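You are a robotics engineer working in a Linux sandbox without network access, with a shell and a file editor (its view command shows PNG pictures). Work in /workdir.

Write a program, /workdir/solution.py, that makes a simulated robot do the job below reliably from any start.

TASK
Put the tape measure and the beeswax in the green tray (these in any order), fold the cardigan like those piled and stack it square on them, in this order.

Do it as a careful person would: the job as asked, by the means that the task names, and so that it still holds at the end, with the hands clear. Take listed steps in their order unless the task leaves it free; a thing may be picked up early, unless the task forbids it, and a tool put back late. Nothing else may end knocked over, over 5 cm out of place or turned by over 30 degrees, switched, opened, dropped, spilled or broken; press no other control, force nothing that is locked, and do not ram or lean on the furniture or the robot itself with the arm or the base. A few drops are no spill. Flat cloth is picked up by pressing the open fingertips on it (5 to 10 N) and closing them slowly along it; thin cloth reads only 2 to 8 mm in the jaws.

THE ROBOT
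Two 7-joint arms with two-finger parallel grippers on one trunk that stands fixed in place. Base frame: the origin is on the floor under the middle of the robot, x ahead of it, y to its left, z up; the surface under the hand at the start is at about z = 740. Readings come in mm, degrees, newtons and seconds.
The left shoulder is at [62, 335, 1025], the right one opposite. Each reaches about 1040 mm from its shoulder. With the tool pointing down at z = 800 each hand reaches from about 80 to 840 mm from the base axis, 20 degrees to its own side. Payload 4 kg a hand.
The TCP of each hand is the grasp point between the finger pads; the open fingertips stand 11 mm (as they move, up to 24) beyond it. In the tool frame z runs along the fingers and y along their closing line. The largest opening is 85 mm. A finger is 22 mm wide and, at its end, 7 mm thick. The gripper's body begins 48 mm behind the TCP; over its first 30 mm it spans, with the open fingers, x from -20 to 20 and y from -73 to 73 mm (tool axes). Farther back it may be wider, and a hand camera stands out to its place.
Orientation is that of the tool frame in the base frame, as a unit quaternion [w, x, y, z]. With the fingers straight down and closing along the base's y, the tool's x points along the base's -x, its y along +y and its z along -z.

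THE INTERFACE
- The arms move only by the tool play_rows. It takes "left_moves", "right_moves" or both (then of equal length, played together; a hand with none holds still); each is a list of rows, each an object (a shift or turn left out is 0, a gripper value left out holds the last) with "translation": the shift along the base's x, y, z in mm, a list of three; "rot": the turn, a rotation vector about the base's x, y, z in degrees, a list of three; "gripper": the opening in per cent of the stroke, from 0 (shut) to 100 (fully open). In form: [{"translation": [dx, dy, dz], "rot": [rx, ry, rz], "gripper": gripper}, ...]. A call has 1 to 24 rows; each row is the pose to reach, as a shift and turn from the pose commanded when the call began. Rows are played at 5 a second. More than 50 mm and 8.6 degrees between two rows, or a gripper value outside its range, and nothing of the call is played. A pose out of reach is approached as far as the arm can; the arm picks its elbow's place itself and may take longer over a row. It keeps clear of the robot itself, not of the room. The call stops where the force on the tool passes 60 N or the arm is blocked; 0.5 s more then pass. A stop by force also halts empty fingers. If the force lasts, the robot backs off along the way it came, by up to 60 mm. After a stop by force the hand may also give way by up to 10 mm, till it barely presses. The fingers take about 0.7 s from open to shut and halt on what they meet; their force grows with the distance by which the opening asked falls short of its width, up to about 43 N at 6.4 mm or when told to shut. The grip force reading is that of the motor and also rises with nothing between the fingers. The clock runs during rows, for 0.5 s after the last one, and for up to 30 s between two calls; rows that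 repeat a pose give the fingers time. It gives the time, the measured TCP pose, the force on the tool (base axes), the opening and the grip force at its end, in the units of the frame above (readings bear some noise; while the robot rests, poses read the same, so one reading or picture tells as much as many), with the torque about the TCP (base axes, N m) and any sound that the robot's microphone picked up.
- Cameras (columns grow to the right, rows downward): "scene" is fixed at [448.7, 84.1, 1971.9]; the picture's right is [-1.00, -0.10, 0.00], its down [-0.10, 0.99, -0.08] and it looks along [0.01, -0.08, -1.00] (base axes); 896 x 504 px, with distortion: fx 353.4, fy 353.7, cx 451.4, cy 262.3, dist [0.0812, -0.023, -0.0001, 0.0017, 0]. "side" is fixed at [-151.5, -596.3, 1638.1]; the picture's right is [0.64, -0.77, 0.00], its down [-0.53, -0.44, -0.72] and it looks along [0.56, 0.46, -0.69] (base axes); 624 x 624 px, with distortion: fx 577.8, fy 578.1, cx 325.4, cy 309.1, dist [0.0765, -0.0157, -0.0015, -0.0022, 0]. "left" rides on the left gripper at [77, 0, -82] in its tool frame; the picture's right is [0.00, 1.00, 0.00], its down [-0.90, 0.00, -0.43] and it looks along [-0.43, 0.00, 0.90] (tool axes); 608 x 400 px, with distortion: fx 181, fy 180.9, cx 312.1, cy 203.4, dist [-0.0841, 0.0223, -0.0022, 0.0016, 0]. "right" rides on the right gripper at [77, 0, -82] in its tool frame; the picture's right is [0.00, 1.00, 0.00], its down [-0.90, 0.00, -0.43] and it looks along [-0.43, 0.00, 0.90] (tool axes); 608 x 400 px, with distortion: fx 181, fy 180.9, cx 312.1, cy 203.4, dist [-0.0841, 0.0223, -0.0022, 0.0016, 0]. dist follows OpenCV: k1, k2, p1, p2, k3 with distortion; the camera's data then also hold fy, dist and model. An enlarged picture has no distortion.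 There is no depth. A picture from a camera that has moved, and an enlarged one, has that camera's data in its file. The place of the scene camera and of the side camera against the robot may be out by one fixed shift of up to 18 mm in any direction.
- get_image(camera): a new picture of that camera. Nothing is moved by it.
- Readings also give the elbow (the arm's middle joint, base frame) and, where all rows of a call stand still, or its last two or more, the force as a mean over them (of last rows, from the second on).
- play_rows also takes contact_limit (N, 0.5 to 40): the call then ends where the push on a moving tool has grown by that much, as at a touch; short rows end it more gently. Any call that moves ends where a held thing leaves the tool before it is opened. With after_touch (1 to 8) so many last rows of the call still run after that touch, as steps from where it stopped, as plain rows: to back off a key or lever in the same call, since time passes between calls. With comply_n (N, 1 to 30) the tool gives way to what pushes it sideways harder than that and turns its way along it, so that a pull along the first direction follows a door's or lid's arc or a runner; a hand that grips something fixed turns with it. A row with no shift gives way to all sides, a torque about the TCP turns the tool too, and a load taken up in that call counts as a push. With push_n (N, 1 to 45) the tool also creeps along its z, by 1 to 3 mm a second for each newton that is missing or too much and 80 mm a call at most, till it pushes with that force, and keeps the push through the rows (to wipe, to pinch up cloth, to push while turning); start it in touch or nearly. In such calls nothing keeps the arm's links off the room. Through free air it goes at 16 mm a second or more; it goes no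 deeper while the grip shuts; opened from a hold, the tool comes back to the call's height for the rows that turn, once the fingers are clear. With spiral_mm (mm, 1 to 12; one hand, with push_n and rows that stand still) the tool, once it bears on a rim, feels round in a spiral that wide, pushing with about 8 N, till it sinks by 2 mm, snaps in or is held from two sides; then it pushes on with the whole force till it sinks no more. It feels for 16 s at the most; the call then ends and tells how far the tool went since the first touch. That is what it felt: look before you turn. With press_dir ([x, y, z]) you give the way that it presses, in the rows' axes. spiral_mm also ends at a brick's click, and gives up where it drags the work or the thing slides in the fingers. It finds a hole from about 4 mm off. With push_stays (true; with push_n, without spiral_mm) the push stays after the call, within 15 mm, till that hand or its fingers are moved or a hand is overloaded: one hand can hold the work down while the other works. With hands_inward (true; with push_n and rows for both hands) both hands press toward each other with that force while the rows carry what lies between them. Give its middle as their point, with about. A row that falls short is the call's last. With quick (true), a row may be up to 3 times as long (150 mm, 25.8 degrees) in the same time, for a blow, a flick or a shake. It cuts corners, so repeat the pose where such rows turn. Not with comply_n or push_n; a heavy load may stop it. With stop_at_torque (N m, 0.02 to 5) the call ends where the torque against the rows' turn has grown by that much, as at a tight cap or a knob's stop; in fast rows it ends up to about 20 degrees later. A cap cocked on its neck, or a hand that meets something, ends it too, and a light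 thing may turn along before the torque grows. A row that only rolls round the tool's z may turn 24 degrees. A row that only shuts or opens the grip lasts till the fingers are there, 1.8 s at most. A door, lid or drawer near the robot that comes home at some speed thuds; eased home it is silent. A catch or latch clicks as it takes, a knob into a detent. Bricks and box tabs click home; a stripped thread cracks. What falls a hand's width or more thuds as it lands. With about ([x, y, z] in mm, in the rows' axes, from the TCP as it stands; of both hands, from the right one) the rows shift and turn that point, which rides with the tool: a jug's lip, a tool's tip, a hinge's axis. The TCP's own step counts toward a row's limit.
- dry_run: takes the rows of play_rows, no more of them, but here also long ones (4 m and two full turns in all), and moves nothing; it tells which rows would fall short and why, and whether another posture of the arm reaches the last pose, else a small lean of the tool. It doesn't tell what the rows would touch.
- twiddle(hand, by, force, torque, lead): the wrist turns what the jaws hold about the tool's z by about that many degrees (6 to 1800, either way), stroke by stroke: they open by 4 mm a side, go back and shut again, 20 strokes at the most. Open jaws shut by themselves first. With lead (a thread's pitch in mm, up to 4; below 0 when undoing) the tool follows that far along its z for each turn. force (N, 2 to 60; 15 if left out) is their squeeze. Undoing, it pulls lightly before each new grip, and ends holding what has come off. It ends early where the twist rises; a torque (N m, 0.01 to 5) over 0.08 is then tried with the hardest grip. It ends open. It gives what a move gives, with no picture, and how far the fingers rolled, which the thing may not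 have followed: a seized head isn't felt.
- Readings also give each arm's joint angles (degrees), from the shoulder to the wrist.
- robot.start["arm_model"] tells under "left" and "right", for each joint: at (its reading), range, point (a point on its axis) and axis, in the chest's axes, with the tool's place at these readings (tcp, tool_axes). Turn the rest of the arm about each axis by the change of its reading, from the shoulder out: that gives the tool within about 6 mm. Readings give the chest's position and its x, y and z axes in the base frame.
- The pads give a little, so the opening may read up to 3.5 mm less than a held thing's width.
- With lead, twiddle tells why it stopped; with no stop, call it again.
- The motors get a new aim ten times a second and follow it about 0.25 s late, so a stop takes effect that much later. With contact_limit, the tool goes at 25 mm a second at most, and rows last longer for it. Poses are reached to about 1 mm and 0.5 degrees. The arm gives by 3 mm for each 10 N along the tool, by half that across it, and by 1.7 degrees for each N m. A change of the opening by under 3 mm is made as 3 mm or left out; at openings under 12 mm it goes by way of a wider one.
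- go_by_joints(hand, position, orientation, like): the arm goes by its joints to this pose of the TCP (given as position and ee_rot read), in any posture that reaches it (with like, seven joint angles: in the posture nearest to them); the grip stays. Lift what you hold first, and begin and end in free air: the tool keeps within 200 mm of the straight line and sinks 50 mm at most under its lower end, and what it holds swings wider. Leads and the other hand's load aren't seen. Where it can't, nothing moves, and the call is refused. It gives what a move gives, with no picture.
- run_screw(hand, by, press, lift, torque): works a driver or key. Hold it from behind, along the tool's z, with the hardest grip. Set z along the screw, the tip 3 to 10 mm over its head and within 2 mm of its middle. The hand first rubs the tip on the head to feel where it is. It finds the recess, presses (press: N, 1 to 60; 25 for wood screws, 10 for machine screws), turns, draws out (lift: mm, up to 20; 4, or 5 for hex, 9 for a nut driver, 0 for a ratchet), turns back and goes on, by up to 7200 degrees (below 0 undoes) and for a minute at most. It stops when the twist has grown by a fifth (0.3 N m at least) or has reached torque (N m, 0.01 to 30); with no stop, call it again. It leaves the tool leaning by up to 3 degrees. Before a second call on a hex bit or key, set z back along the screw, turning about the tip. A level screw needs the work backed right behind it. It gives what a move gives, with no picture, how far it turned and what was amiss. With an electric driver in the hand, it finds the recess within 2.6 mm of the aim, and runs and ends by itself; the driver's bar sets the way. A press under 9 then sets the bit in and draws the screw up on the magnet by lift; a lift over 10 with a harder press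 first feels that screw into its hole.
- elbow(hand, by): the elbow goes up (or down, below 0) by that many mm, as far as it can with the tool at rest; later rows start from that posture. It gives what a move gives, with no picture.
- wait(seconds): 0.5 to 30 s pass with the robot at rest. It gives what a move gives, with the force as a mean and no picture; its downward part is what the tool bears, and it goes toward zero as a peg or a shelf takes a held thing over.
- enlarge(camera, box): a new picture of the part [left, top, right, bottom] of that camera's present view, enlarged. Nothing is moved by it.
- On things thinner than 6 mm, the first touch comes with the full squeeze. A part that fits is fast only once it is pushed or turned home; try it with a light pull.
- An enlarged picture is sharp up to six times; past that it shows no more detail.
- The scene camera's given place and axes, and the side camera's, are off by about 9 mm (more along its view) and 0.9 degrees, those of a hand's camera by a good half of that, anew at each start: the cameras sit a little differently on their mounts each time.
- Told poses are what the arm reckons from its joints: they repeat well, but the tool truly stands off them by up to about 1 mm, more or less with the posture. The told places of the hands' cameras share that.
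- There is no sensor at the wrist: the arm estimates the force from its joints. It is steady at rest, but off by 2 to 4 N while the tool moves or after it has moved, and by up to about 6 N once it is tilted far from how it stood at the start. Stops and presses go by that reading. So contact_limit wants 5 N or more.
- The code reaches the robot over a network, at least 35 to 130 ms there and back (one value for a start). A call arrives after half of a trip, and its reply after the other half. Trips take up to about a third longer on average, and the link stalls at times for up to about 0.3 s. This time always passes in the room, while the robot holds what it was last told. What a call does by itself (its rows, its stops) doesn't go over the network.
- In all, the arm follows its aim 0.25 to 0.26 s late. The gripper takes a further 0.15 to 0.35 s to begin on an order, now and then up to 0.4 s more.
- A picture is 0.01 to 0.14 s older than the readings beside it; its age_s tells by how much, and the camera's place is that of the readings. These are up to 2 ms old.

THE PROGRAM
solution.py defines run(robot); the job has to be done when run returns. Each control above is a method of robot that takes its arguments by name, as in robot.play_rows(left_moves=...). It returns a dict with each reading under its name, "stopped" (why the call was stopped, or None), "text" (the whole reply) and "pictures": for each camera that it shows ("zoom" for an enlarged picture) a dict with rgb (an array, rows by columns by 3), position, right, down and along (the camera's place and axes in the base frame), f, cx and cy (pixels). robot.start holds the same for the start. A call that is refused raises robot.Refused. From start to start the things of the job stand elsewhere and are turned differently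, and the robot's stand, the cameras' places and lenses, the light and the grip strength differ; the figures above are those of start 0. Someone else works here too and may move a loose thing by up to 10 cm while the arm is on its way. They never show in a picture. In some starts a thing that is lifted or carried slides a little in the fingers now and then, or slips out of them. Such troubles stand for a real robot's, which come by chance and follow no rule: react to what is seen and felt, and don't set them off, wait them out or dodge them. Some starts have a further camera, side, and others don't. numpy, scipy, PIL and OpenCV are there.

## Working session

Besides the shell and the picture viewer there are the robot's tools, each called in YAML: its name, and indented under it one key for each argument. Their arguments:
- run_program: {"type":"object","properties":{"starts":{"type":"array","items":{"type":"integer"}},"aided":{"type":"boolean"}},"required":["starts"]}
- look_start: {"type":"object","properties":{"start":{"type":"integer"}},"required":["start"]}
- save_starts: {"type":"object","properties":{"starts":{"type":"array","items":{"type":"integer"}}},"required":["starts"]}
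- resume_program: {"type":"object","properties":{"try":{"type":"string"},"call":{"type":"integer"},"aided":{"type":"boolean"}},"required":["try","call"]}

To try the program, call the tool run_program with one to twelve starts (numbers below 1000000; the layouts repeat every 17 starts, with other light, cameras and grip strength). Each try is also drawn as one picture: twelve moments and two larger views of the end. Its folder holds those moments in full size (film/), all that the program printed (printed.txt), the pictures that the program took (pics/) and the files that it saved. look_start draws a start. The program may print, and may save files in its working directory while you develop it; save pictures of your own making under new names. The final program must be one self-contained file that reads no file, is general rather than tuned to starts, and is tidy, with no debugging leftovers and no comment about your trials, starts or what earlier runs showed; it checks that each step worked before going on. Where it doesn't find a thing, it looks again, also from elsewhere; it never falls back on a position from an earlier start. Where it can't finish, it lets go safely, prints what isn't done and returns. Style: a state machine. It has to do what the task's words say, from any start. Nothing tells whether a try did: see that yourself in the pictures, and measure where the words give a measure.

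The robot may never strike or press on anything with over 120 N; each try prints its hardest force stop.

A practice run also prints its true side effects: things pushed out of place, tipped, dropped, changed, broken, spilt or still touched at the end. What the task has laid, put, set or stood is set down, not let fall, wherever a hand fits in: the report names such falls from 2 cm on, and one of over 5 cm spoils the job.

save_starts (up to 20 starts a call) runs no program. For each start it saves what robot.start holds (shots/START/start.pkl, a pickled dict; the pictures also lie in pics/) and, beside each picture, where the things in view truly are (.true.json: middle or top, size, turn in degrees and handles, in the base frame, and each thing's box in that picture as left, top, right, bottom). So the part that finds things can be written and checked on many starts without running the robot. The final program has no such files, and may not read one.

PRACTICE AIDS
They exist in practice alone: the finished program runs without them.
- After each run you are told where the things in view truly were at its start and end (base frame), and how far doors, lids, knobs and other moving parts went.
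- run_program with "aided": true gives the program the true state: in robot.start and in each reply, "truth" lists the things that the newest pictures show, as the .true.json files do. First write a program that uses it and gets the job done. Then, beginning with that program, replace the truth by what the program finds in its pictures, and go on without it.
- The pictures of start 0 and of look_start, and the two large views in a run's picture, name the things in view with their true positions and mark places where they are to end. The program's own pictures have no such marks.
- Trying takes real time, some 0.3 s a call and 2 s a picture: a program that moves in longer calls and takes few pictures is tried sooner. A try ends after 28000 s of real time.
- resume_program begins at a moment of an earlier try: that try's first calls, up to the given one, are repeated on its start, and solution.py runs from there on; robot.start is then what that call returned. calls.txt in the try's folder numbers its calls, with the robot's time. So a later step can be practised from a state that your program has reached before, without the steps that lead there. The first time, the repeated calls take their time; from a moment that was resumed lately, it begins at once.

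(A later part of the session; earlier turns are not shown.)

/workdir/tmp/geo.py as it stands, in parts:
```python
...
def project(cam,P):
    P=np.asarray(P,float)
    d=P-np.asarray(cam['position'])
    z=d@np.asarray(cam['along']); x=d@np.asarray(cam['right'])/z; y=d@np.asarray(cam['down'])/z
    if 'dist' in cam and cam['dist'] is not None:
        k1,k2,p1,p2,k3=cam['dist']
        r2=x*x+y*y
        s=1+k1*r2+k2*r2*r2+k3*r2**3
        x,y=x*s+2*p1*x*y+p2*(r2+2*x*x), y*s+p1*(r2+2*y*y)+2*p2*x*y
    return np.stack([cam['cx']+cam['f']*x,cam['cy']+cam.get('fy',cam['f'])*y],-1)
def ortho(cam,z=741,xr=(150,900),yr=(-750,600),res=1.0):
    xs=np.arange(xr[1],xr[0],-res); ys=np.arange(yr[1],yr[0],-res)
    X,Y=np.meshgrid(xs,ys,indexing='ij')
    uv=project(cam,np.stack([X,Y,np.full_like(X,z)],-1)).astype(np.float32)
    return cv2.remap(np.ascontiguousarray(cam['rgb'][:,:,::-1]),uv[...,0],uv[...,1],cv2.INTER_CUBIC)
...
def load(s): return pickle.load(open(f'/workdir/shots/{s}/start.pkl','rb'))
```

```bash
cd /workdir; mkdir -p dev; cat > dev/lib.py <<'EOF'
import numpy as np, cv2, time
from scipy.spatial.transform import Rotation as Rot
np.set_printoptions(precision=1, suppress=True, linewidth=160)
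DOWN = Rot.from_quat([0, 1, 0, 0])
HANDS = ("left", "right")
A = lambda *v: np.array(v, float)

def tool(yaw, lean=(0, 0)):
    """lean: the fingers point this many degrees toward base +x, +y."""
    return Rot.from_rotvec(np.radians([lean[1], -lean[0], 0])) * Rot.from_euler("z", yaw, degrees=True) * DOWN

class Arms:
    def __init__(s, robot):
        s.r = robot; s.last = robot.start; s.t0 = time.time()
    def pos(s, h): return np.array(s.last[h + "_position"], float)
    def rot(s, h):
        w, x, y, z = s.last[h + "_ee_rot"]; return Rot.from_quat([x, y, z, w])
    def width(s, h): return s.last[h + "_gripper_width"]
    def rep(s, tag=""):
        L = s.last
        print(tag, "t=%.1f real=%.0f" % (L["t"], time.time() - s.t0), L["stopped"] or "")
        for h in HANDS:
            print("   ", h, s.pos(h), "F", L[h + "_wrist_force"], "w", L[h + "_gripper_width"], "gf", L[h + "_grip_force"], "j", L[h + "_joint angles"], "el", L[h+"_elbow"])
    def play(s, rows, **kw):
        """rows: {hand: [(pos, rot, grip)]}, absolute."""
        n = len(next(iter(rows.values())))
        parts = -(-n // 24); size = -(-n // parts)
        for i in range(0, n, size):
            args = {}
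            for h, rs in rows.items():
                p0, r0 = s.pos(h), s.rot(h)
                out = []
                for p, r, g in rs[i:i + size]:
                    row = {"translation": [float(v) for v in p - p0], "rot": [float(v) for v in np.degrees((r * r0.inv()).as_rotvec())]}
                    if g is not None: row["gripper"] = float(g)
                    out.append(row)
                args[h + "_moves"] = out
            s.last = s.r.play_rows(**args, **kw)
            if s.last["stopped"]:
                print("STOPPED", s.last["stopped"]); return False
        return True
    def path(s, ways, step=40, turn=7.5, **kw):
        """ways: {hand: [(pos|None, rot|None, grip|None)]} waypoints, equal count."""
        cur = {h: (s.pos(h), s.rot(h)) for h in ways}
        rows = {h: [] for h in ways}
        for k in range(len(next(iter(ways.values())))):
            n = 1; seg = {}
            for h in ways:
                p, r, g = ways[h][k]
                p = cur[h][0] if p is None else np.array(p, float); r = cur[h][1] if r is None else r
                rv = (r * cur[h][1].inv()).as_rotvec()
                n = max(n, int(np.ceil(np.linalg.norm(p - cur[h][0]) / step - 1e-6)), int(np.ceil(np.degrees(np.linalg.norm(rv)) / turn - 1e-6)))
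                seg[h] = (p, r, rv, g)
            for h, (p, r, rv, g) in seg.items():
                for i in range(1, n + 1):
                    rows[h].append((cur[h][0] + (p - cur[h][0]) * i / n, Rot.from_rotvec(rv * i / n) * cur[h][1], g))
                cur[h] = (p, r)
        return s.play(rows, **kw)
    def grip(s, grips, **kw):
        """grips: {hand: [percent per row]} standing still."""
        s.last = s.r.play_rows(**{h + "_moves": [{"gripper": float(g)} for g in gs] for h, gs in grips.items()}, **kw)
    def snap(s, *cams):
        return [s.r.get_image(camera=c) for c in cams]
    def zoom(s, cam, P, half):
        c = s.r.start["pictures"].get(cam) or s.r.get_image(camera=cam)["pictures"][cam]
        d = np.array(P, float) - c["position"]; z = d @ c["along"]
        u, v = c["cx"] + c["f"] * (d @ c["right"]) / z, c["cy"] + c["f"] * (d @ c["down"]) / z
        k = c["f"] * half / z; H, W = c["rgb"].shape[:2]
        return s.r.enlarge(camera=cam, box=[int(max(0, u - k)), int(max(0, v - k)), int(min(W, u + k)), int(min(H, v + k))])
EOF
cat > dev/e1.py <<'EOF'
def run(robot):
    a = Arms(robot)
    T = {t["name"]: t for t in robot.start["truth"]}
    c = T["grey cardigan"]
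    neck, cen = np.array(c["neck"]), np.array(c["centre"])
    u = (neck - cen); u[2] = 0; u /= np.linalg.norm(u); v = A(-u[1], u[0], 0)
    ang = np.degrees(np.arctan2(u[1], u[0]))
    a.zoom("side", (690, 334, 770), 150)
    G = {"left": neck - 45 * u + 125 * v, "right": neck - 45 * u - 125 * v}
    S = {"left": 1, "right": -1}
    a.path({h: [(G[h] + A(0, 0, 200), tool(S[h] * 90), 60), (None, tool(S[h] * 180 + ang), 60), (G[h] + A(0, 0, 32), None, None)] for h in HANDS})
    a.rep("above")
    a.snap("left")
    a.grip({h: [60] * 6 for h in HANDS}, push_n=7); a.rep("pressed"); print(a.last["text"])
    a.grip({h: list(np.linspace(55, 0, 12)) + [0, 0] for h in HANDS}, push_n=7); a.rep("shut"); print(a.last["text"])
    a.snap("left", "right")
    a.path({h: [(a.pos(h) + A(-30, 0, 80), None, None)] for h in HANDS}, step=20); a.rep("lift")
    a.snap("left", "side")
    a.path({h: [(A(500, a.pos(h)[1], 1160), None, None)] for h in HANDS}, step=25); a.rep("lift")
    a.snap("left", "side", "scene")
EOF
cat dev/lib.py dev/e1.py > solution.py
```

```text
(no output)
```

run_program:
  starts: [4]
  aided: true

```text
start 4: the program ran to its end; ended at 24 s after 15 calls; force stops 0; side effects: cg is still touched; picture: runs/002_start4/film.png
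truly, at the start (base frame, mm): tape measure middle [373.0, -330.0, 751.0], turned 28.0 degrees; green tray top [674.0, -358.0, 745.0], turned 12.0 degrees; beeswax middle [370.0, -221.0, 750.0], turned 85.0 degrees; grey cardigan middle [524.0, 10.0, 742.0], its own corners (two of the hem, then the upper outer ends) [[428.0, 365.0, 746.0], [418.0, -342.0, 746.0], [663.0, -156.0, 741.0], [668.0, 172.0, 741.0]], the middle of its top edge [707.0, 8.0, 742.0], 100% lying open; folded cardigan middle [690.0, 333.0, 778.0], turned -89.0 degrees; folded cardigan middle [696.0, 341.0, 753.0], turned -91.0 degrees; green tray middle [674.0, -358.0, 752.0], turned 12.0 degrees
truly, at the end (base frame, mm): tape measure middle [373.0, -330.0, 751.0], turned 28.0 degrees; green tray top [674.0, -358.0, 745.0], turned 12.0 degrees; beeswax middle [370.0, -221.0, 750.0], turned 85.0 degrees; grey cardigan middle [477.0, 12.0, 1000.0], its own corners (two of the hem, then the upper outer ends) [[462.0, 153.0, 838.0], [466.0, -147.0, 836.0], [505.0, -123.0, 1124.0], [509.0, 137.0, 1126.0]], the middle of its top edge [539.0, 15.0, 1134.0], 19% lying open
.6
left_grip_force: 1.3
left_joint angles: [24.5, 60.4, 15.3, 61.6, -15.6, 59.5, -8.2]
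left_elbow: [396.0, 183.0, 1230.9]
right_position: [661.4, -116.3, 762.7]
right_ee_rot: [-0.001, 1.0, -0.004, 0.001]
right_wrist_force: [-2.1, -0.7, 7.1]
right_mean force: [-1.33, -0.6, 2.91]
right_wrist_torque: [0.02, 0.02, 0.29]
right_gripper_width: 51.6
right_grip_force: 0.9
right_joint angles: [18.5, 60.7, -2.3, 59.7, 2.3, 59.5, -21.1]
right_elbow: [409.8, -219.0, 1230.9]
left joints allow a turn about the tool's z of: [220.0, -190.0]
right joints allow a turn about the tool's z of: [180.0, -220.0]
chest position: [-0.3, 0.1, 1024.9]
chest axes: [[1.0, 0.0, 0.0004], [0.0, 1.0, 0.0], [-0.0004, 0.0, 1.0]]
shut t=17.8 real=120 
    left [664.2 128.  766.1] F [0.4, -3.9, 7.0] w 3.6 gf 30.1 j [24.6, 60.3, 15.0, 60.9, -15.6, 60.2, -8.3] el [395.1, 182.1, 1232.0]
    right [ 662.6 -113.1  766.3] F [0.4, 2.7, 7.0] w 5.3 gf 7.1 j [18.9, 60.5, -2.1, 59.4, 2.3, 59.7, -21.5] el [408.2, -217.0, 1232.1]
t: 17.8
left_position: [664.2, 128.0, 766.1]
left_ee_rot: [0.004, 1.0, -0.008, 0.002]
left_wrist_force: [0.4, -3.9, 7.0]
left_mean force: [0.6, -3.19, 7.23]
left_wrist_torque: [-0.43, 0.07, 0.03]
left_gripper_width: 3.6
left_grip_force: 30.1
left_joint angles: [24.6, 60.3, 15.0, 60.9, -15.6, 60.2, -8.3]
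left_elbow: [395.1, 182.1, 1232.0]
right_position: [662.6, -113.1, 766.3]
right_ee_rot: [0.0, 1.0, -0.003, 0.004]
right_wrist_force: [0.4, 2.7, 7.0]
right_mean force: [0.18, 2.32, 7.13]
right_wrist_torque: [0.02, 0.11, 0.04]
right_gripper_width: 5.3
right_grip_force: 7.1
right_joint angles: [18.9, 60.5, -2.1, 59.4, 2.3, 59.7, -21.5]
right_elbow: [408.2, -217.0, 1232.1]
left joints allow a turn about the tool's z of: [220.0, -190.0]
right joints allow a turn about the tool's z of: [180.0, -220.0]
chest position: [-0.3, 0.1, 1024.9]
chest axes: [[1.0, 0.0, 0.0003], [0.0, 1.0, 0.0], [-0.0003, 0.0, 1.0]]
lift t=19.6 real=148 
    left [632.1 129.6 839.7] F [0.5, -3.5, -0.5] w 3.6 gf 29.7 j [26.4, 51.1, 15.6, 66.5, -13.9, 64.2, -9.5] el [357.0, 188.9, 1288.0]
    right [ 629.2 -113.3  839. ] F [1.3, 3.0, -2.1] w 4.3 gf 5.1 j [19.5, 51.1, -2.5, 65.6, 2.0, 63.1, -22.3] el [370.0, -226.0, 1289.3]
lift t=23.2 real=202 
    left [ 500.4  130.1 1159.8] F [1.2, -3.8, -0.2] w 3.6 gf 29.3 j [33.8, 24.8, 18.6, 54.5, -8.1, 101.8, -17.7] el [211.0, 236.0, 1406.0]
    right [ 500.7 -113.8 1159.2] F [0.5, 3.6, -1.8] w 4.8 gf 5.2 j [24.3, 25.7, -3.2, 52.4, 1.3, 101.7, -27.2] el [227.9, -260.0, 1404.1]
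```

```bash
cd /workdir; ls -R runs/002_start4; cat runs/002_start4/calls.txt; grep -A2 "real=" runs/002_start4/printed.txt | head -12
```

```text
runs/002_start4:
calls.txt
film
film.png
pics
printed.txt
solution.py

runs/002_start4/film:
00_0s.png
01_0s.png
02_7s.png
03_7s.png
04_18s.png
05_18s.png
06_23s.png
07_23s.png
08_23s.png
09_23s.png
10_24s.png
11_24s.png

runs/002_start4/pics:
000_left.json
000_left.png
000_right.json
000_right.png
000_scene.json
000_scene.png
000_side.json
000_side.png
001_zoom.json
001_zoom.png
005_left.json
005_left.png
009_left.json
009_left.png
010_right.json
010_right.png
012_left.json
012_left.png
013_side.json
013_side.png
016_left.json
016_left.png
017_side.json
017_side.png
018_scene.json
018_scene.png
1 0.1 s enlarge
2 3.7 s play_rows
3 7.3 s play_rows
4 7.4 s get_image
5 9.2 s play_rows
6 17.8 s play_rows
7 17.9 s get_image
8 18.0 s get_image
9 19.6 s play_rows
10 19.7 s get_image
11 19.8 s get_image
12 23.2 s play_rows
13 23.3 s get_image
14 23.4 s get_image
15 23.5 s get_image
above t=7.3 real=8 
    left [663.9 133.4 774.3] F [1.3, 0.9, 0.7] w 51.1 gf 0.0 j [24.6, 59.5, 15.5, 61.1, -15.4, 61.0, -8.3] el [393.0, 184.0, 1237.1]
    right [ 661.3 -116.6  774.9] F [-0.7, -1.4, -1.6] w 51.1 gf 0.0 j [18.6, 59.8, -2.2, 59.2, 2.3, 61.0, -21.2] el [406.2, -218.8, 1236.8]
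pressed t=9.2 real=20 
    left [664.  133.2 762.2] F [-0.2, 0.9, 6.9] w 51.6 gf 1.3 j [24.5, 60.4, 15.3, 61.6, -15.6, 59.5, -8.2] el [396.0, 183.0, 1230.9]
    right [ 661.4 -116.3  762.7] F [-2.1, -0.7, 7.1] w 51.6 gf 0.9 j [18.5, 60.7, -2.3, 59.7, 2.3, 59.5, -21.1] el [409.8, -219.0, 1230.9]
--
shut t=17.8 real=120 
    left [664.2 128.  766.1] F [0.4, -3.9, 7.0] w 3.6 gf 30.1 j [24.6, 60.3, 15.0, 60.9, -15.6, 60.2, -8.3] el [395.1, 182.1, 1232.0]
    right [ 662.6 -113.1  766.3] F [0.4, 2.7, 7.0] w 5.3 gf 7.1 j [18.9, 60.5, -2.1, 59.4, 2.3, 59.7, -21.5] el [408.2, -217.0, 1232.1]
--
lift t=19.6 real=148 
```

View /workdir/runs/002_start4/film.png

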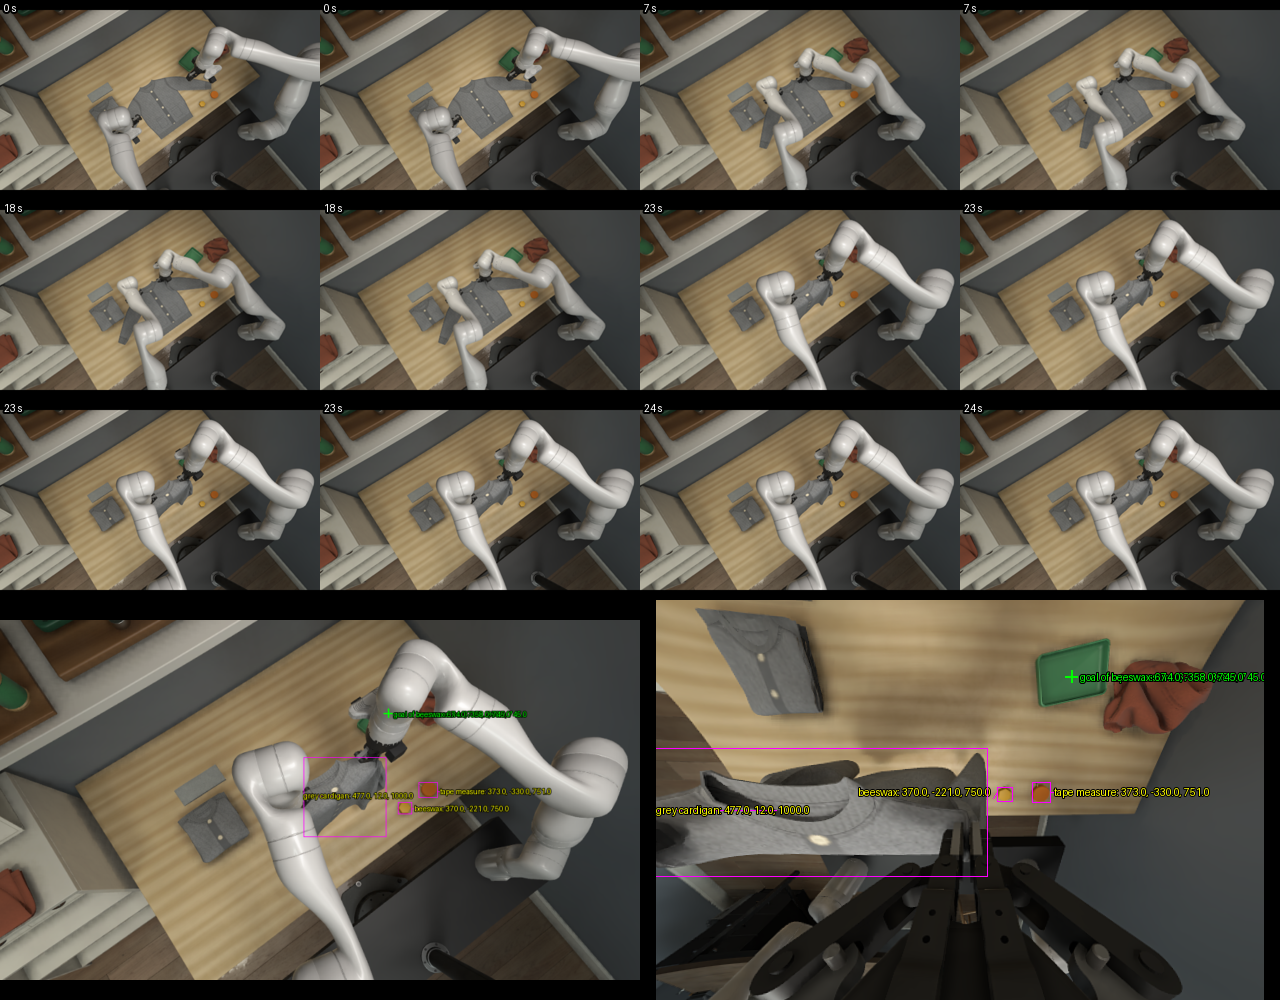

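```bash
cd /workdir; cat > tmp/mont.py <<'EOF'
import sys,cv2,numpy as np,os
def mont(files,out,cols=3,h=420):
    ims=[]
    for f in files:
        im=cv2.imread(f) if isinstance(f,str) else f
        im=cv2.resize(im,(int(im.shape[1]*h/im.shape[0]),h),interpolation=cv2.INTER_AREA if im.shape[0]>h else cv2.INTER_CUBIC)
        if isinstance(f,str): cv2.putText(im,os.path.basename(f)[:-4],(5,18),0,0.55,(0,255,255),1,cv2.LINE_AA)
        ims.append(im)
    rows=[np.hstack(ims[i:i+cols]) for i in range(0,len(ims),cols)]
    W=max(r.shape[1] for r in rows)
    cv2.imwrite(out,np.vstack([np.pad(r,((0,0),(0,W-r.shape[1]),(0,0))) for r in rows]))
if __name__=='__main__':
    mont(sys.argv[3:],'/workdir/tmp/a.png',int(sys.argv[1]),int(sys.argv[2]))
EOF
cd runs/002_start4/pics; python3 /workdir/tmp/mont.py 3 480 001_zoom.png 013_side.png 017_side.png 009_left.png 012_left.png
```

```text
(no output)
```

View /workdir/tmp/a.png

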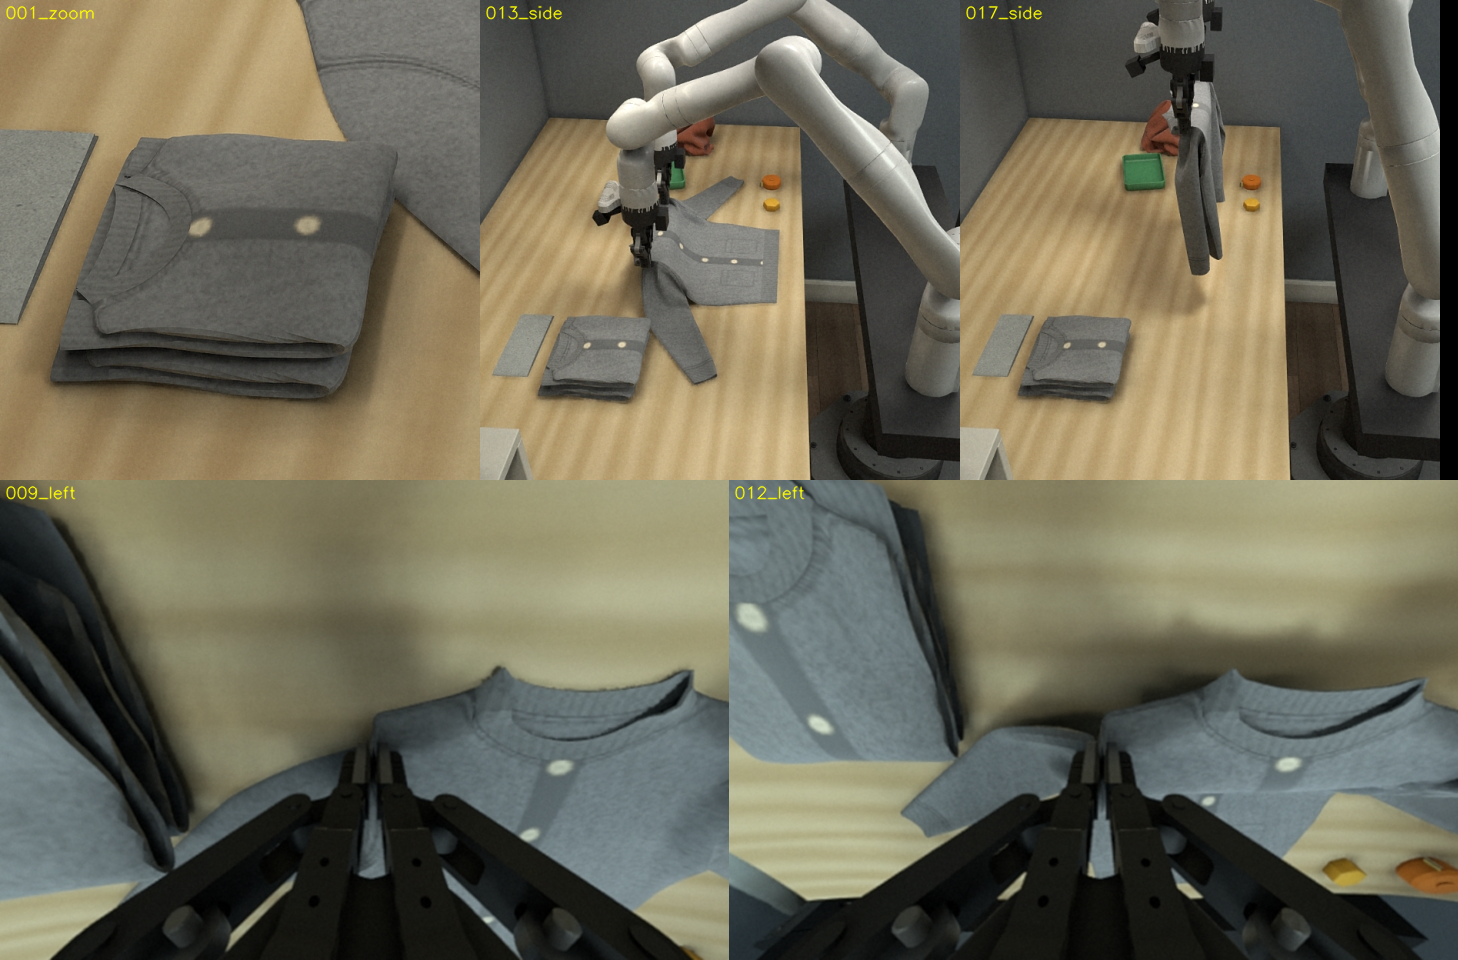

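```bash
cd /workdir; cat >> dev/lib.py <<'EOF'
    def brief(s, tag=""):
        L = s.last
        print(tag, "t=%.1f real=%.0f" % (L["t"], time.time() - s.t0), L["stopped"] or "", *["| %s %s F%s w%.1f gf%.0f" % (h[0], s.pos(h), L[h + "_wrist_force"], L[h + "_gripper_width"], L[h + "_grip_force"]) for h in HANDS])
S = {"left": 1, "right": -1}
def truth(a):
    return {t["name"]: t for t in a.r.start["truth"]}
EOF
cat > dev/e2.py <<'EOF'
def run(robot):
    a = Arms(robot)
    c = truth(a)["grey cardigan"]
    neck, cen = np.array(c["neck"]), np.array(c["centre"])
    var = {8: "A", 26: "B", 25: "C"}[int(neck[1])]
    u = (neck - cen); u[2] = 0; u /= np.linalg.norm(u); v = A(-u[1], u[0], 0)
    ang = np.degrees(np.arctan2(u[1], u[0]))
    V = 125 if var == "A" else 90
    du = 372 - (V - 55) * 0.44 - 368 - 15
    G = {h: neck + du * u + S[h] * V * v for h in HANDS}
    a.path({h: [(G[h] + A(-100, S[h] * 60, 250), tool(S[h] * 90), 60), (G[h] + A(0, S[h] * 60, 200), tool(S[h] * 200 + ang), 60), (G[h] + A(0, 0, 100), tool(S[h] * 270 + ang), 60), (G[h] + A(0, 0, 24), None, None)] for h in HANDS})
    a.rep("above " + var)
    a.snap("left")
    a.grip({h: [60] * 2 + [40, 20, 0] for h in HANDS}, push_n=7); a.brief("shut")
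    a.snap("left")
    y0 = 10; xh = 760
    W = lambda h, x, z: A(x, y0 + S[h] * V, z)
    turn = 100 if var == "C" else 0
    a.path({h: [(a.pos(h) + A(-10, 0, 40), None, None), (W(h, 600, 1000), tool(S[h] * 270, (20, 0)), None), (W(h, xh + 10, 1135), tool(S[h] * (270 - turn), (40, 0)), None), (None, None, None), (None, None, None)] for h in HANDS}, step=35); a.brief("lift")
    a.snap("side")
    a.path({h: [(W(h, xh - 40, 1085), None, None), (W(h, xh - 200, 930), None, None), (W(h, xh - 350, 795), tool(S[h] * (270 - turn), (30, 0)), None), (W(h, xh - 375, 778), None, None)] for h in HANDS}, step=28); a.rep("laid")
    a.snap("side")
    a.grip({h: [35] for h in HANDS})
    a.path({h: [(a.pos(h) + A(-30, 0, 30), None, None), (A(420, y0 + S[h] * 330, 1000), tool(S[h] * 200), None)] for h in HANDS}, step=45); a.brief("away")
    a.snap("left", "side", "scene")
    a.zoom("side", (560, 10, 745), 260)
EOF
cat dev/lib.py dev/e2.py > solution.py
```

```text
(no output)
```

run_program:
  starts: [4,1,15]
  aided: true

```text
start 4: the program ran to its end; ended at 34 s after 15 calls; force stops 0; side effects: none; picture: runs/003_start4/film.png
truly, at the start (base frame, mm): tape measure middle [373.0, -330.0, 751.0], turned 28.0 degrees; green tray top [674.0, -358.0, 745.0], turned 12.0 degrees; beeswax middle [370.0, -221.0, 750.0], turned 85.0 degrees; grey cardigan middle [524.0, 10.0, 742.0], its own corners (two of the hem, then the upper outer ends) [[428.0, 365.0, 746.0], [418.0, -342.0, 746.0], [663.0, -156.0, 741.0], [668.0, 172.0, 741.0]], the middle of its top edge [707.0, 8.0, 742.0], 100% lying open; folded cardigan middle [690.0, 333.0, 778.0], turned -89.0 degrees; folded cardigan middle [696.0, 341.0, 753.0], turned -91.0 degrees;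 green tray middle [674.0, -358.0, 752.0], turned 12.0 degrees
truly, at the end (base frame, mm): tape measure middle [373.0, -330.0, 751.0], turned 28.0 degrees; green tray top [674.0, -358.0, 745.0], turned 12.0 degrees; beeswax middle [370.0, -221.0, 750.0], turned 85.0 degrees; grey cardigan middle [530.0, 10.0, 745.0], its own corners (two of the hem, then the upper outer ends) [[674.0, 176.0, 745.0], [671.0, -140.0, 753.0], [394.0, -147.0, 749.0], [392.0, 169.0, 750.0]], the middle of its top edge [340.0, 11.0, 743.0], 87% lying open; folded cardigan middle [690.0, 333.0, 778.0], turned -89.0 degrees; green tray middle [674.0, -358.0, 752.0], turned 12.0 degrees; folded cardigan middle [696.0, 341.0, 753.0], turned -91.0 degrees; orange shorts middle [625.0, -545.0, 782.0], its own corners (two of the hem, then the upper outer ends) [[577.0, -517.0, 741.0], [611.0, -601.0, 741.0], [663.0, -569.0, 744.0], [662.0, -520.0, 741.0]], the middle of its top edge [699.0, -525.0, 742.0], 19% lying open
above A t=9.2 real=9 
    left [665.7 134.1 764.7] F [0.5, 0.8, 0.6] w 51.1 gf 0.0 j [31.5, 63.3, 33.4, 60.4, -33.0, 65.2, -89.0] el [385.0, 138.0, 1211.1]
    right [ 663.9 -116.1  766.1] F [-1.0, -0.3, -1.1] w 51.1 gf 0.0 j [26.7, 61.2, 17.1, 59.3, -16.8, 61.7, -100.7] el [393.2, -168.8, 1225.8]
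shut t=16.8 real=79  | l [667.  132.5 765.8] F[-1.1, 0.1, 6.9] w4.1 gf9 | r [ 663.8 -115.2  766.1] F[-1.5, 0.1, 7.0] w3.1 gf29
lift t=20.9 real=111  | l [ 768.9  135.9 1130. ] F[0.1, -3.2, -1.3] w3.6 gf7 | r [ 770.  -116.4 1130.2] F[-0.4, 2.2, -2.0] w3.1 gf29
laid t=25.8 real=143 
    left [385.  135.1 778.6] F [0.4, -2.0, 0.6] w 3.6 gf 7.1 j [63.2, 38.0, 19.8, 142.6, -29.2, -21.7, -110.4] el [183.0, 100.1, 1355.0]
    right [ 384.5 -115.3  777.4] F [0.4, 0.4, -0.5] w 3.1 gf 28.4 j [76.6, 41.3, 34.8, 140.4, -4.6, -15.7, -138.2] el [131.9, -59.1, 1338.0]
away t=33.6 real=181  | l [ 419.2  340.4 1000.4] F[0.7, 0.3, -0.4] w29.5 gf0 | r [ 419.7 -320.   999.7] F[-1.0, 1.6, -1.1] w30.0 gf0

start 1: the program ran to its end; ended at 32 s after 15 calls; force stops 0; side effects: none; picture: runs/003_start1/film.png
truly, at the start (base frame, mm): tape measure middle [382.0, -326.0, 751.0], turned 42.0 degrees; green tray top [655.0, -370.0, 745.0], turned 2.0 degrees; beeswax middle [390.0, -212.0, 750.0], turned 82.0 degrees; grey cardigan middle [524.0, 10.0, 742.0], its own corners (two of the hem, then the upper outer ends) [[392.0, 352.0, 746.0], [455.0, -351.0, 746.0], [680.0, -141.0, 741.0], [650.0, 186.0, 741.0]], the middle of its top edge [706.0, 26.0, 742.0], 100% lying open; folded cardigan middle [690.0, 334.0, 778.0], turned -89.0 degrees; folded cardigan middle [696.0, 342.0, 753.0], turned -91.0 degrees; green tray middle [655.0, -370.0, 752.0], turned 2.0 degrees
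truly, at the end (base frame, mm): tape measure middle [382.0, -326.0, 751.0], turned 42.0 degrees; green tray top [655.0, -370.0, 745.0], turned 2.0 degrees; beeswax middle [390.0, -212.0, 750.0], turned 82.0 degrees; grey cardigan middle [549.0, 6.0, 747.0], its own corners (two of the hem, then the upper outer ends) [[684.0, 142.0, 747.0], [717.0, -116.0, 752.0], [429.0, -112.0, 741.0], [424.0, 127.0, 741.0]], the middle of its top edge [355.0, 2.0, 742.0], 69% lying open; green tray middle [655.0, -370.0, 752.0], turned 2.0 degrees; folded cardigan middle [690.0, 334.0, 778.0], turned -89.0 degrees; folded cardigan middle [696.0, 342.0, 753.0], turned -91.0 degrees; orange shorts middle [625.0, -544.0, 782.0], its own corners (two of the hem, then the upper outer ends) [[577.0, -517.0, 741.0], [612.0, -601.0, 741.0], [663.0, -569.0, 744.0], [662.0, -519.0, 741.0]], the middle of its top edge [699.0, -525.0, 742.0], 19% lying open
above B t=9.4 real=10 
    left [672.4 113.8 766.4] F [0.0, 1.0, -1.6] w 51.1 gf 0.1 j [31.8, 64.3, 31.8, 56.5, -31.1, 66.6, -98.0] el [387.0, 134.8, 1204.1]
    right [687.7 -65.9 767.1] F [-1.3, -1.3, 0.0] w 51.1 gf 0.0 j [29.0, 67.5, 19.4, 44.4, -18.9, 70.4, -99.6] el [403.1, -145.9, 1183.9]
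shut t=17.1 real=74  | l [672.5 111.7 766.3] F[-1.5, 0.5, 6.4] w6.5 gf6 | r [688.4 -65.  766. ] F[-1.1, -0.8, 6.3] w5.8 gf15
lift t=21.2 real=104  | l [ 769.6  101.2 1129.4] F[0.8, 0.8, -2.0] w3.6 gf22 | r [ 769.5  -80.5 1129.5] F[-3.2, 0.2, -1.1] w4.7 gf14
laid t=26.3 real=135 
    left [385.  100.3 777.9] F [-1.4, 1.4, -1.5] w 3.6 gf 21.7 j [74.0, 39.9, 28.3, 137.9, -27.5, -13.9, -116.8] el [141.0, 70.0, 1345.9]
    right [384.4 -80.6 778.3] F [-4.3, 0.3, 1.2] w 4.3 gf 13.1 j [81.1, 41.9, 35.3, 135.3, -12.6, -9.3, -134.3] el [110.0, -50.9, 1335.1]
away t=31.3 real=161  | l [ 419.6  340.4 1000.3] F[-1.4, 1.0, -0.7] w29.5 gf0 | r [ 419.6 -320.2  999.6] F[-1.6, -0.7, 0.4] w29.5 gf0

start 15: the program ran to its end; ended at 38 s after 15 calls; force stops 0; side effects: none; picture: runs/003_start15/film.png
truly, at the start (base frame, mm): tape measure middle [351.0, -333.0, 751.0], turned 62.0 degrees; green tray top [679.0, -369.0, 745.0], turned -6.0 degrees; beeswax middle [394.0, -223.0, 750.0], turned 106.0 degrees; grey cardigan middle [524.0, 10.0, 742.0], its own corners (two of the hem, then the upper outer ends) [[394.0, 353.0, 746.0], [452.0, -351.0, 746.0], [678.0, -142.0, 741.0], [651.0, 185.0, 741.0]], the middle of its top edge [707.0, 25.0, 742.0], 100% lying open; folded cardigan middle [690.0, 334.0, 778.0], turned -89.0 degrees; folded cardigan middle [696.0, 342.0, 753.0], turned -91.0 degrees
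truly, at the end (base frame, mm): tape measure middle [351.0, -333.0, 751.0], turned 62.0 degrees; green tray top [679.0, -369.0, 745.0], turned -6.0 degrees; beeswax middle [394.0, -223.0, 750.0], turned 106.0 degrees; grey cardigan middle [543.0, 10.0, 749.0], its own corners (two of the hem, then the upper outer ends) [[700.0, 145.0, 742.0], [706.0, -106.0, 745.0], [433.0, -97.0, 758.0], [450.0, 74.0, 749.0]], the middle of its top edge [346.0, 9.0, 742.0], 60% lying open; folded cardigan middle [690.0, 334.0, 778.0], turned -89.0 degrees; green tray middle [679.0, -369.0, 752.0], turned -6.0 degrees; orange shorts middle [625.0, -544.0, 782.0], its own corners (two of the hem, then the upper outer ends) [[577.0, -517.0, 741.0], [612.0, -601.0, 741.0], [663.0, -569.0, 744.0], [662.0, -519.0, 741.0]], the middle of its top edge [699.0, -525.0, 742.0], 19% lying open; folded cardigan middle [696.0, 342.0, 753.0], turned -91.0 degrees
above C t=10.4 real=15 
    left [673.2 112.7 767.1] F [-0.3, 0.5, -1.6] w 51.2 gf 0.0 j [27.6, 62.8, 20.5, 56.1, -20.1, 64.1, -103.3] el [395.1, 161.0, 1215.0]
    right [687.6 -66.8 766.4] F [-1.0, 0.6, 1.7] w 51.2 gf 0.0 j [28.4, 67.6, 17.8, 43.9, -17.2, 70.6, -100.6] el [405.9, -150.1, 1183.0]
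shut t=19.0 real=87  | l [674.4 111.4 766. ] F[-0.4, -0.2, 6.3] w3.6 gf38 | r [688.1 -66.4 766.4] F[-2.2, 2.2, 7.1] w5.2 gf5
lift t=24.5 real=127  | l [ 767.6   94.3 1128.7] F[0.9, -8.7, 0.5] w3.6 gf38 | r [ 769.   -73.5 1131.3] F[-1.8, 9.5, 0.7] w3.2 gf38
laid t=30.9 real=201 
    left [387.2  98.  779.8] F [3.1, -12.6, 0.3] w 3.6 gf 37.5 j [72.0, 39.2, 25.9, 137.8, -31.0, -15.2, -12.6] el [148.2, 77.0, 1349.0]
    right [387.7 -77.2 779.1] F [1.5, 14.5, 3.5] w 3.6 gf 37.8 j [85.9, 44.4, 43.3, 135.1, 25.3, -10.4, -72.2] el [88.0, -33.9, 1321.9]
away t=37.5 real=244  | l [416.7 357.1 995.6] F[-0.2, -0.9, 0.0] w29.6 gf0 | r [ 415.4 -338.5  996.6] F[-1.0, 2.0, -0.7] w30.0 gf0
```

```bash
which gcc cc g++ clang; python3 -c "import numba" 
```

```text
which: no gcc in (/usr/local/sbin:/usr/local/bin:/usr/sbin:/usr/bin:/sbin:/bin)
which: no cc in (/usr/local/sbin:/usr/local/bin:/usr/sbin:/usr/bin:/sbin:/bin)
which: no g++ in (/usr/local/sbin:/usr/local/bin:/usr/sbin:/usr/bin:/sbin:/bin)
which: no clang in (/usr/local/sbin:/usr/local/bin:/usr/sbin:/usr/bin:/sbin:/bin)
Traceback (most recent call last):
  File "<string>", line 1, in <module>
    import numba
ModuleNotFoundError: No module named 'numba'
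```

```bash
cd /workdir/runs; ls 003_start4/pics/*.png | xargs -n1 basename | tr '\n' ' '; f=""; for s in 4 1 15; do f="$f $(ls 003_start$s/pics/*side.png | sed -n '2,3p') $(ls 003_start$s/pics/*zoom.png)"; done; python3 /workdir/tmp/mont.py 3 480 $f
```

```text
000_left.png 000_right.png 000_scene.png 000_side.png 004_left.png 007_left.png 009_side.png 012_side.png 016_left.png 017_side.png 018_scene.png 019_zoom.png 
```

View /workdir/tmp/a.png

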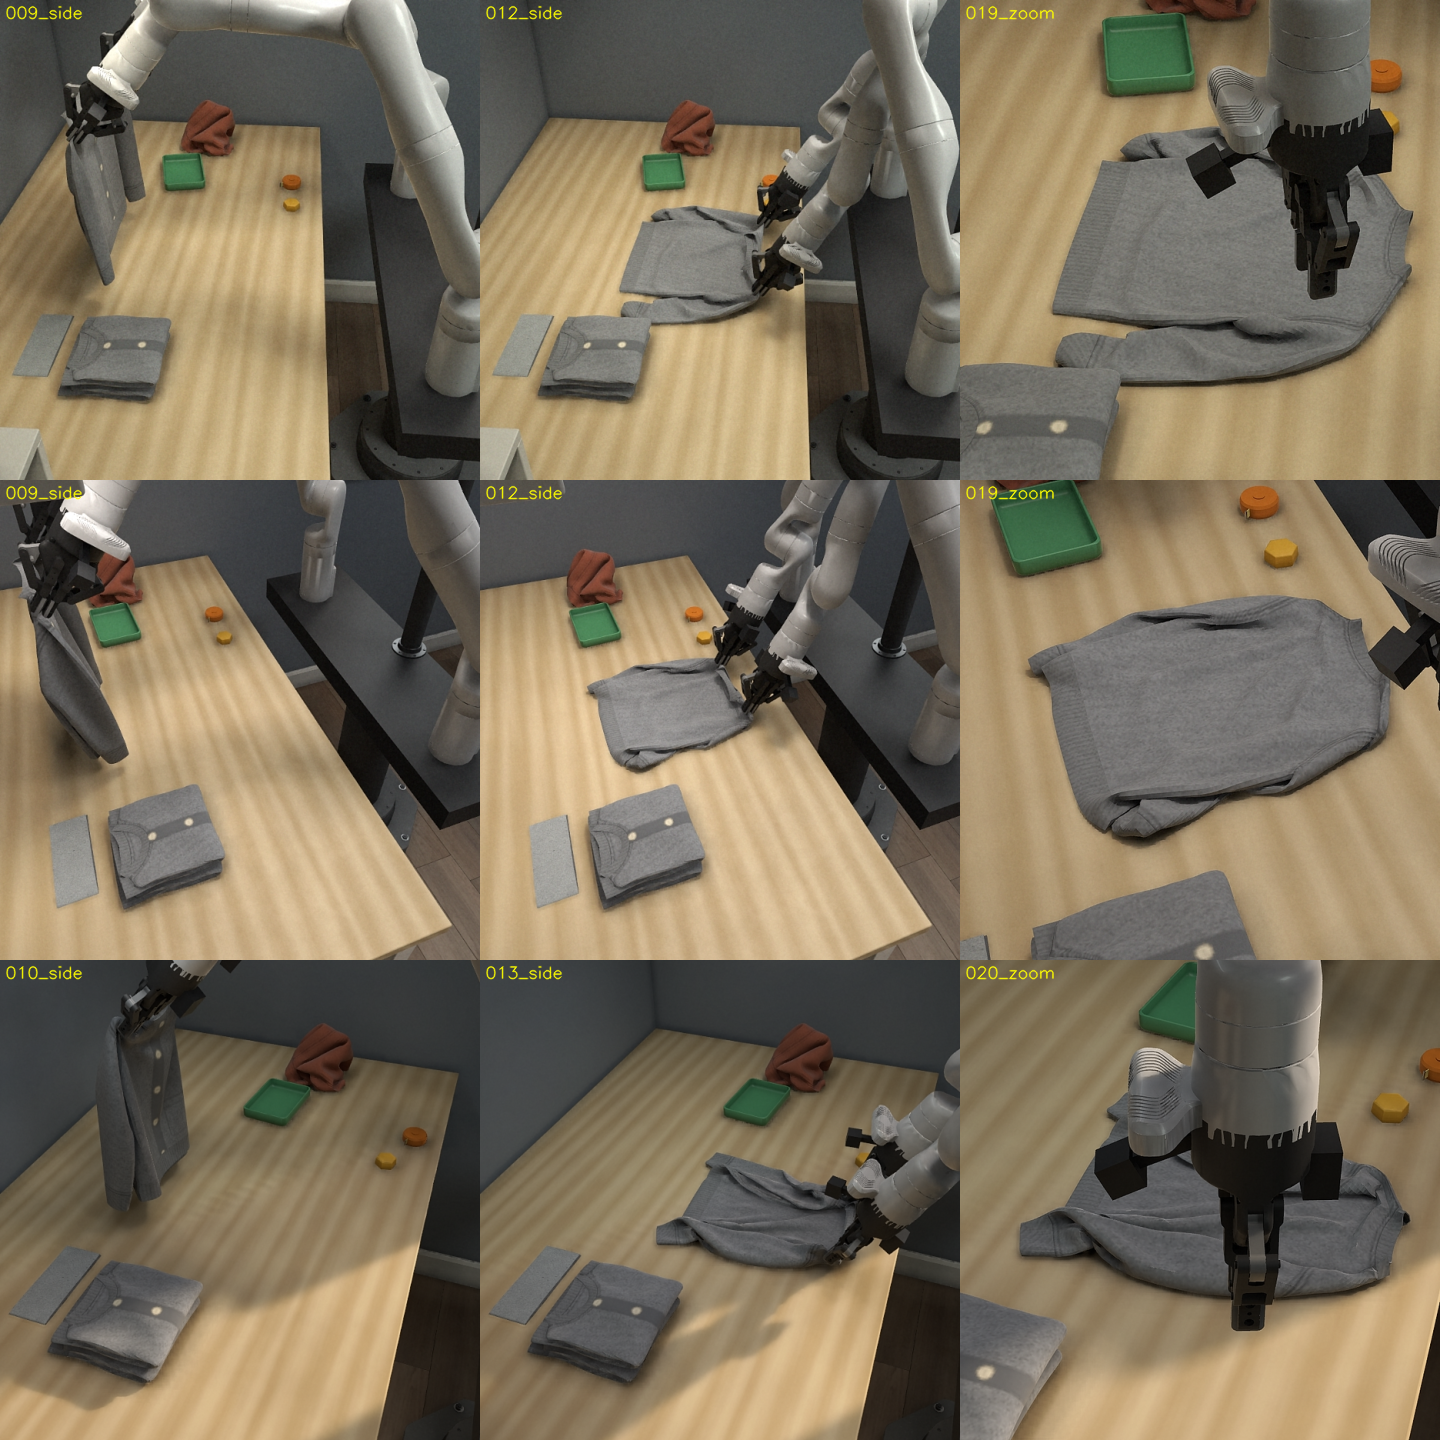

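```bash
cd /workdir; cat >> tmp/geo.py <<'EOF'
import json,glob
def loadpic(f):
    c=json.load(open(f[:-4]+'.json'))
    c={k:(np.array(v,float) if isinstance(v,list) else v) for k,v in c.items()}
    c['rgb']=cv2.imread(f)[:,:,::-1]
    return c
def grid(im,xr,yr,res,step=50):
    im=im.copy()
    for x in range(int(np.ceil(xr[0]/step))*step,int(xr[1]),step):
        r=int((xr[1]-x)/res); cv2.line(im,(0,r),(8,r),(0,255,255)); cv2.putText(im,str(x),(9,r+4),0,0.35,(0,255,255),1,cv2.LINE_AA)
        for y in range(int(np.ceil(yr[0]/step))*step,int(yr[1]),step):
            cv2.circle(im,(int((yr[1]-y)/res),r),1,(0,0,255),-1)
    for y in range(int(np.ceil(yr[0]/step))*step,int(yr[1]),step):
        c=int((yr[1]-y)/res); cv2.putText(im,str(y),(c-12,im.shape[0]-4),0,0.35,(0,255,255),1,cv2.LINE_AA)
    return im
def top(f,xr,yr,z=743,res=0.8,gain=1.0):
    im=ortho(loadpic(f),z,xr,yr,res)
    im=np.clip(im.astype(float)*gain,0,255).astype(np.uint8)
    return grid(im,xr,yr,res)
EOF
python3 -c "
import sys; sys.path.insert(0,'tmp')
from geo import *
a=[top(f,(300,780),(-240,260),gain=1.3) for f in ['runs/003_start4/pics/018_scene.png','runs/003_start15/pics/019_scene.png']]
cv2.imwrite('tmp/a.png',np.hstack(a))
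"
```

```text
(no output)
```

View /workdir/tmp/a.png

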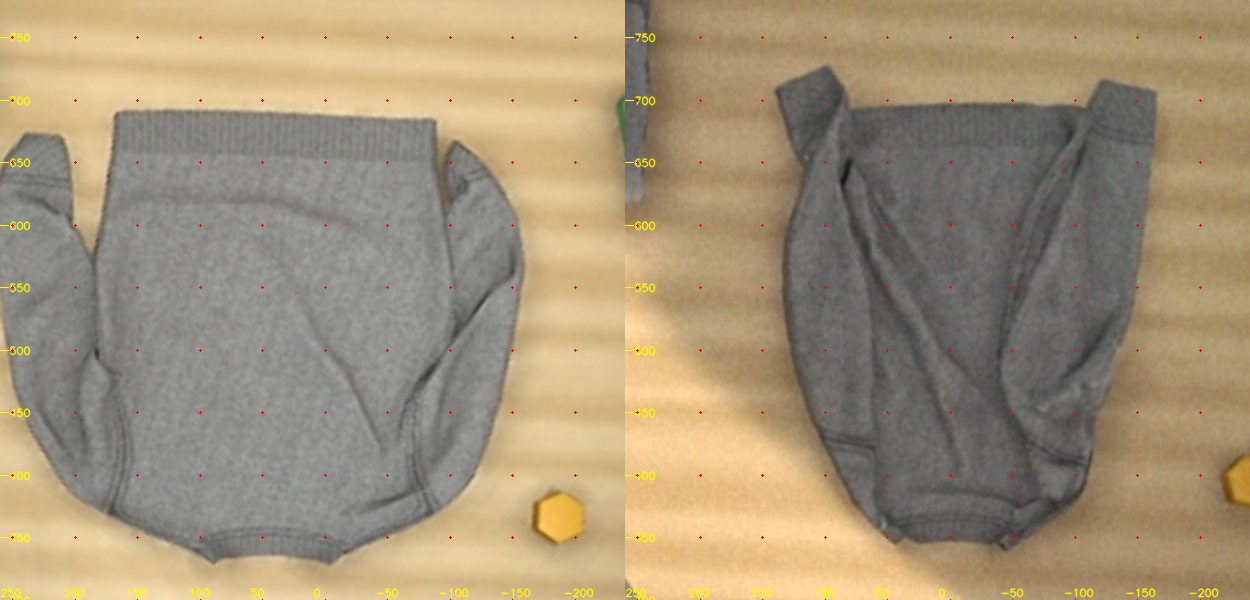

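```bash
cd /workdir; python3 -c "
import sys; sys.path.insert(0,'tmp')
from geo import *
a=[top(f,(300,780),(-260,260),gain=1.3) for f in ['runs/003_start4/pics/016_left.png','runs/003_start4/pics/000_right.png']]
cv2.imwrite('tmp/a.png',np.hstack(a))
"; cat runs/003_start4/calls.txt
```

```text
1 4.6 s play_rows
2 9.2 s play_rows
3 9.2 s get_image
4 16.8 s play_rows
5 16.9 s get_image
6 20.9 s play_rows
7 21.0 s get_image
8 25.8 s play_rows
9 25.9 s get_image
10 27.3 s play_rows
11 33.6 s play_rows
12 33.7 s get_image
13 33.8 s get_image
14 33.9 s get_image
15 34.0 s enlarge
```

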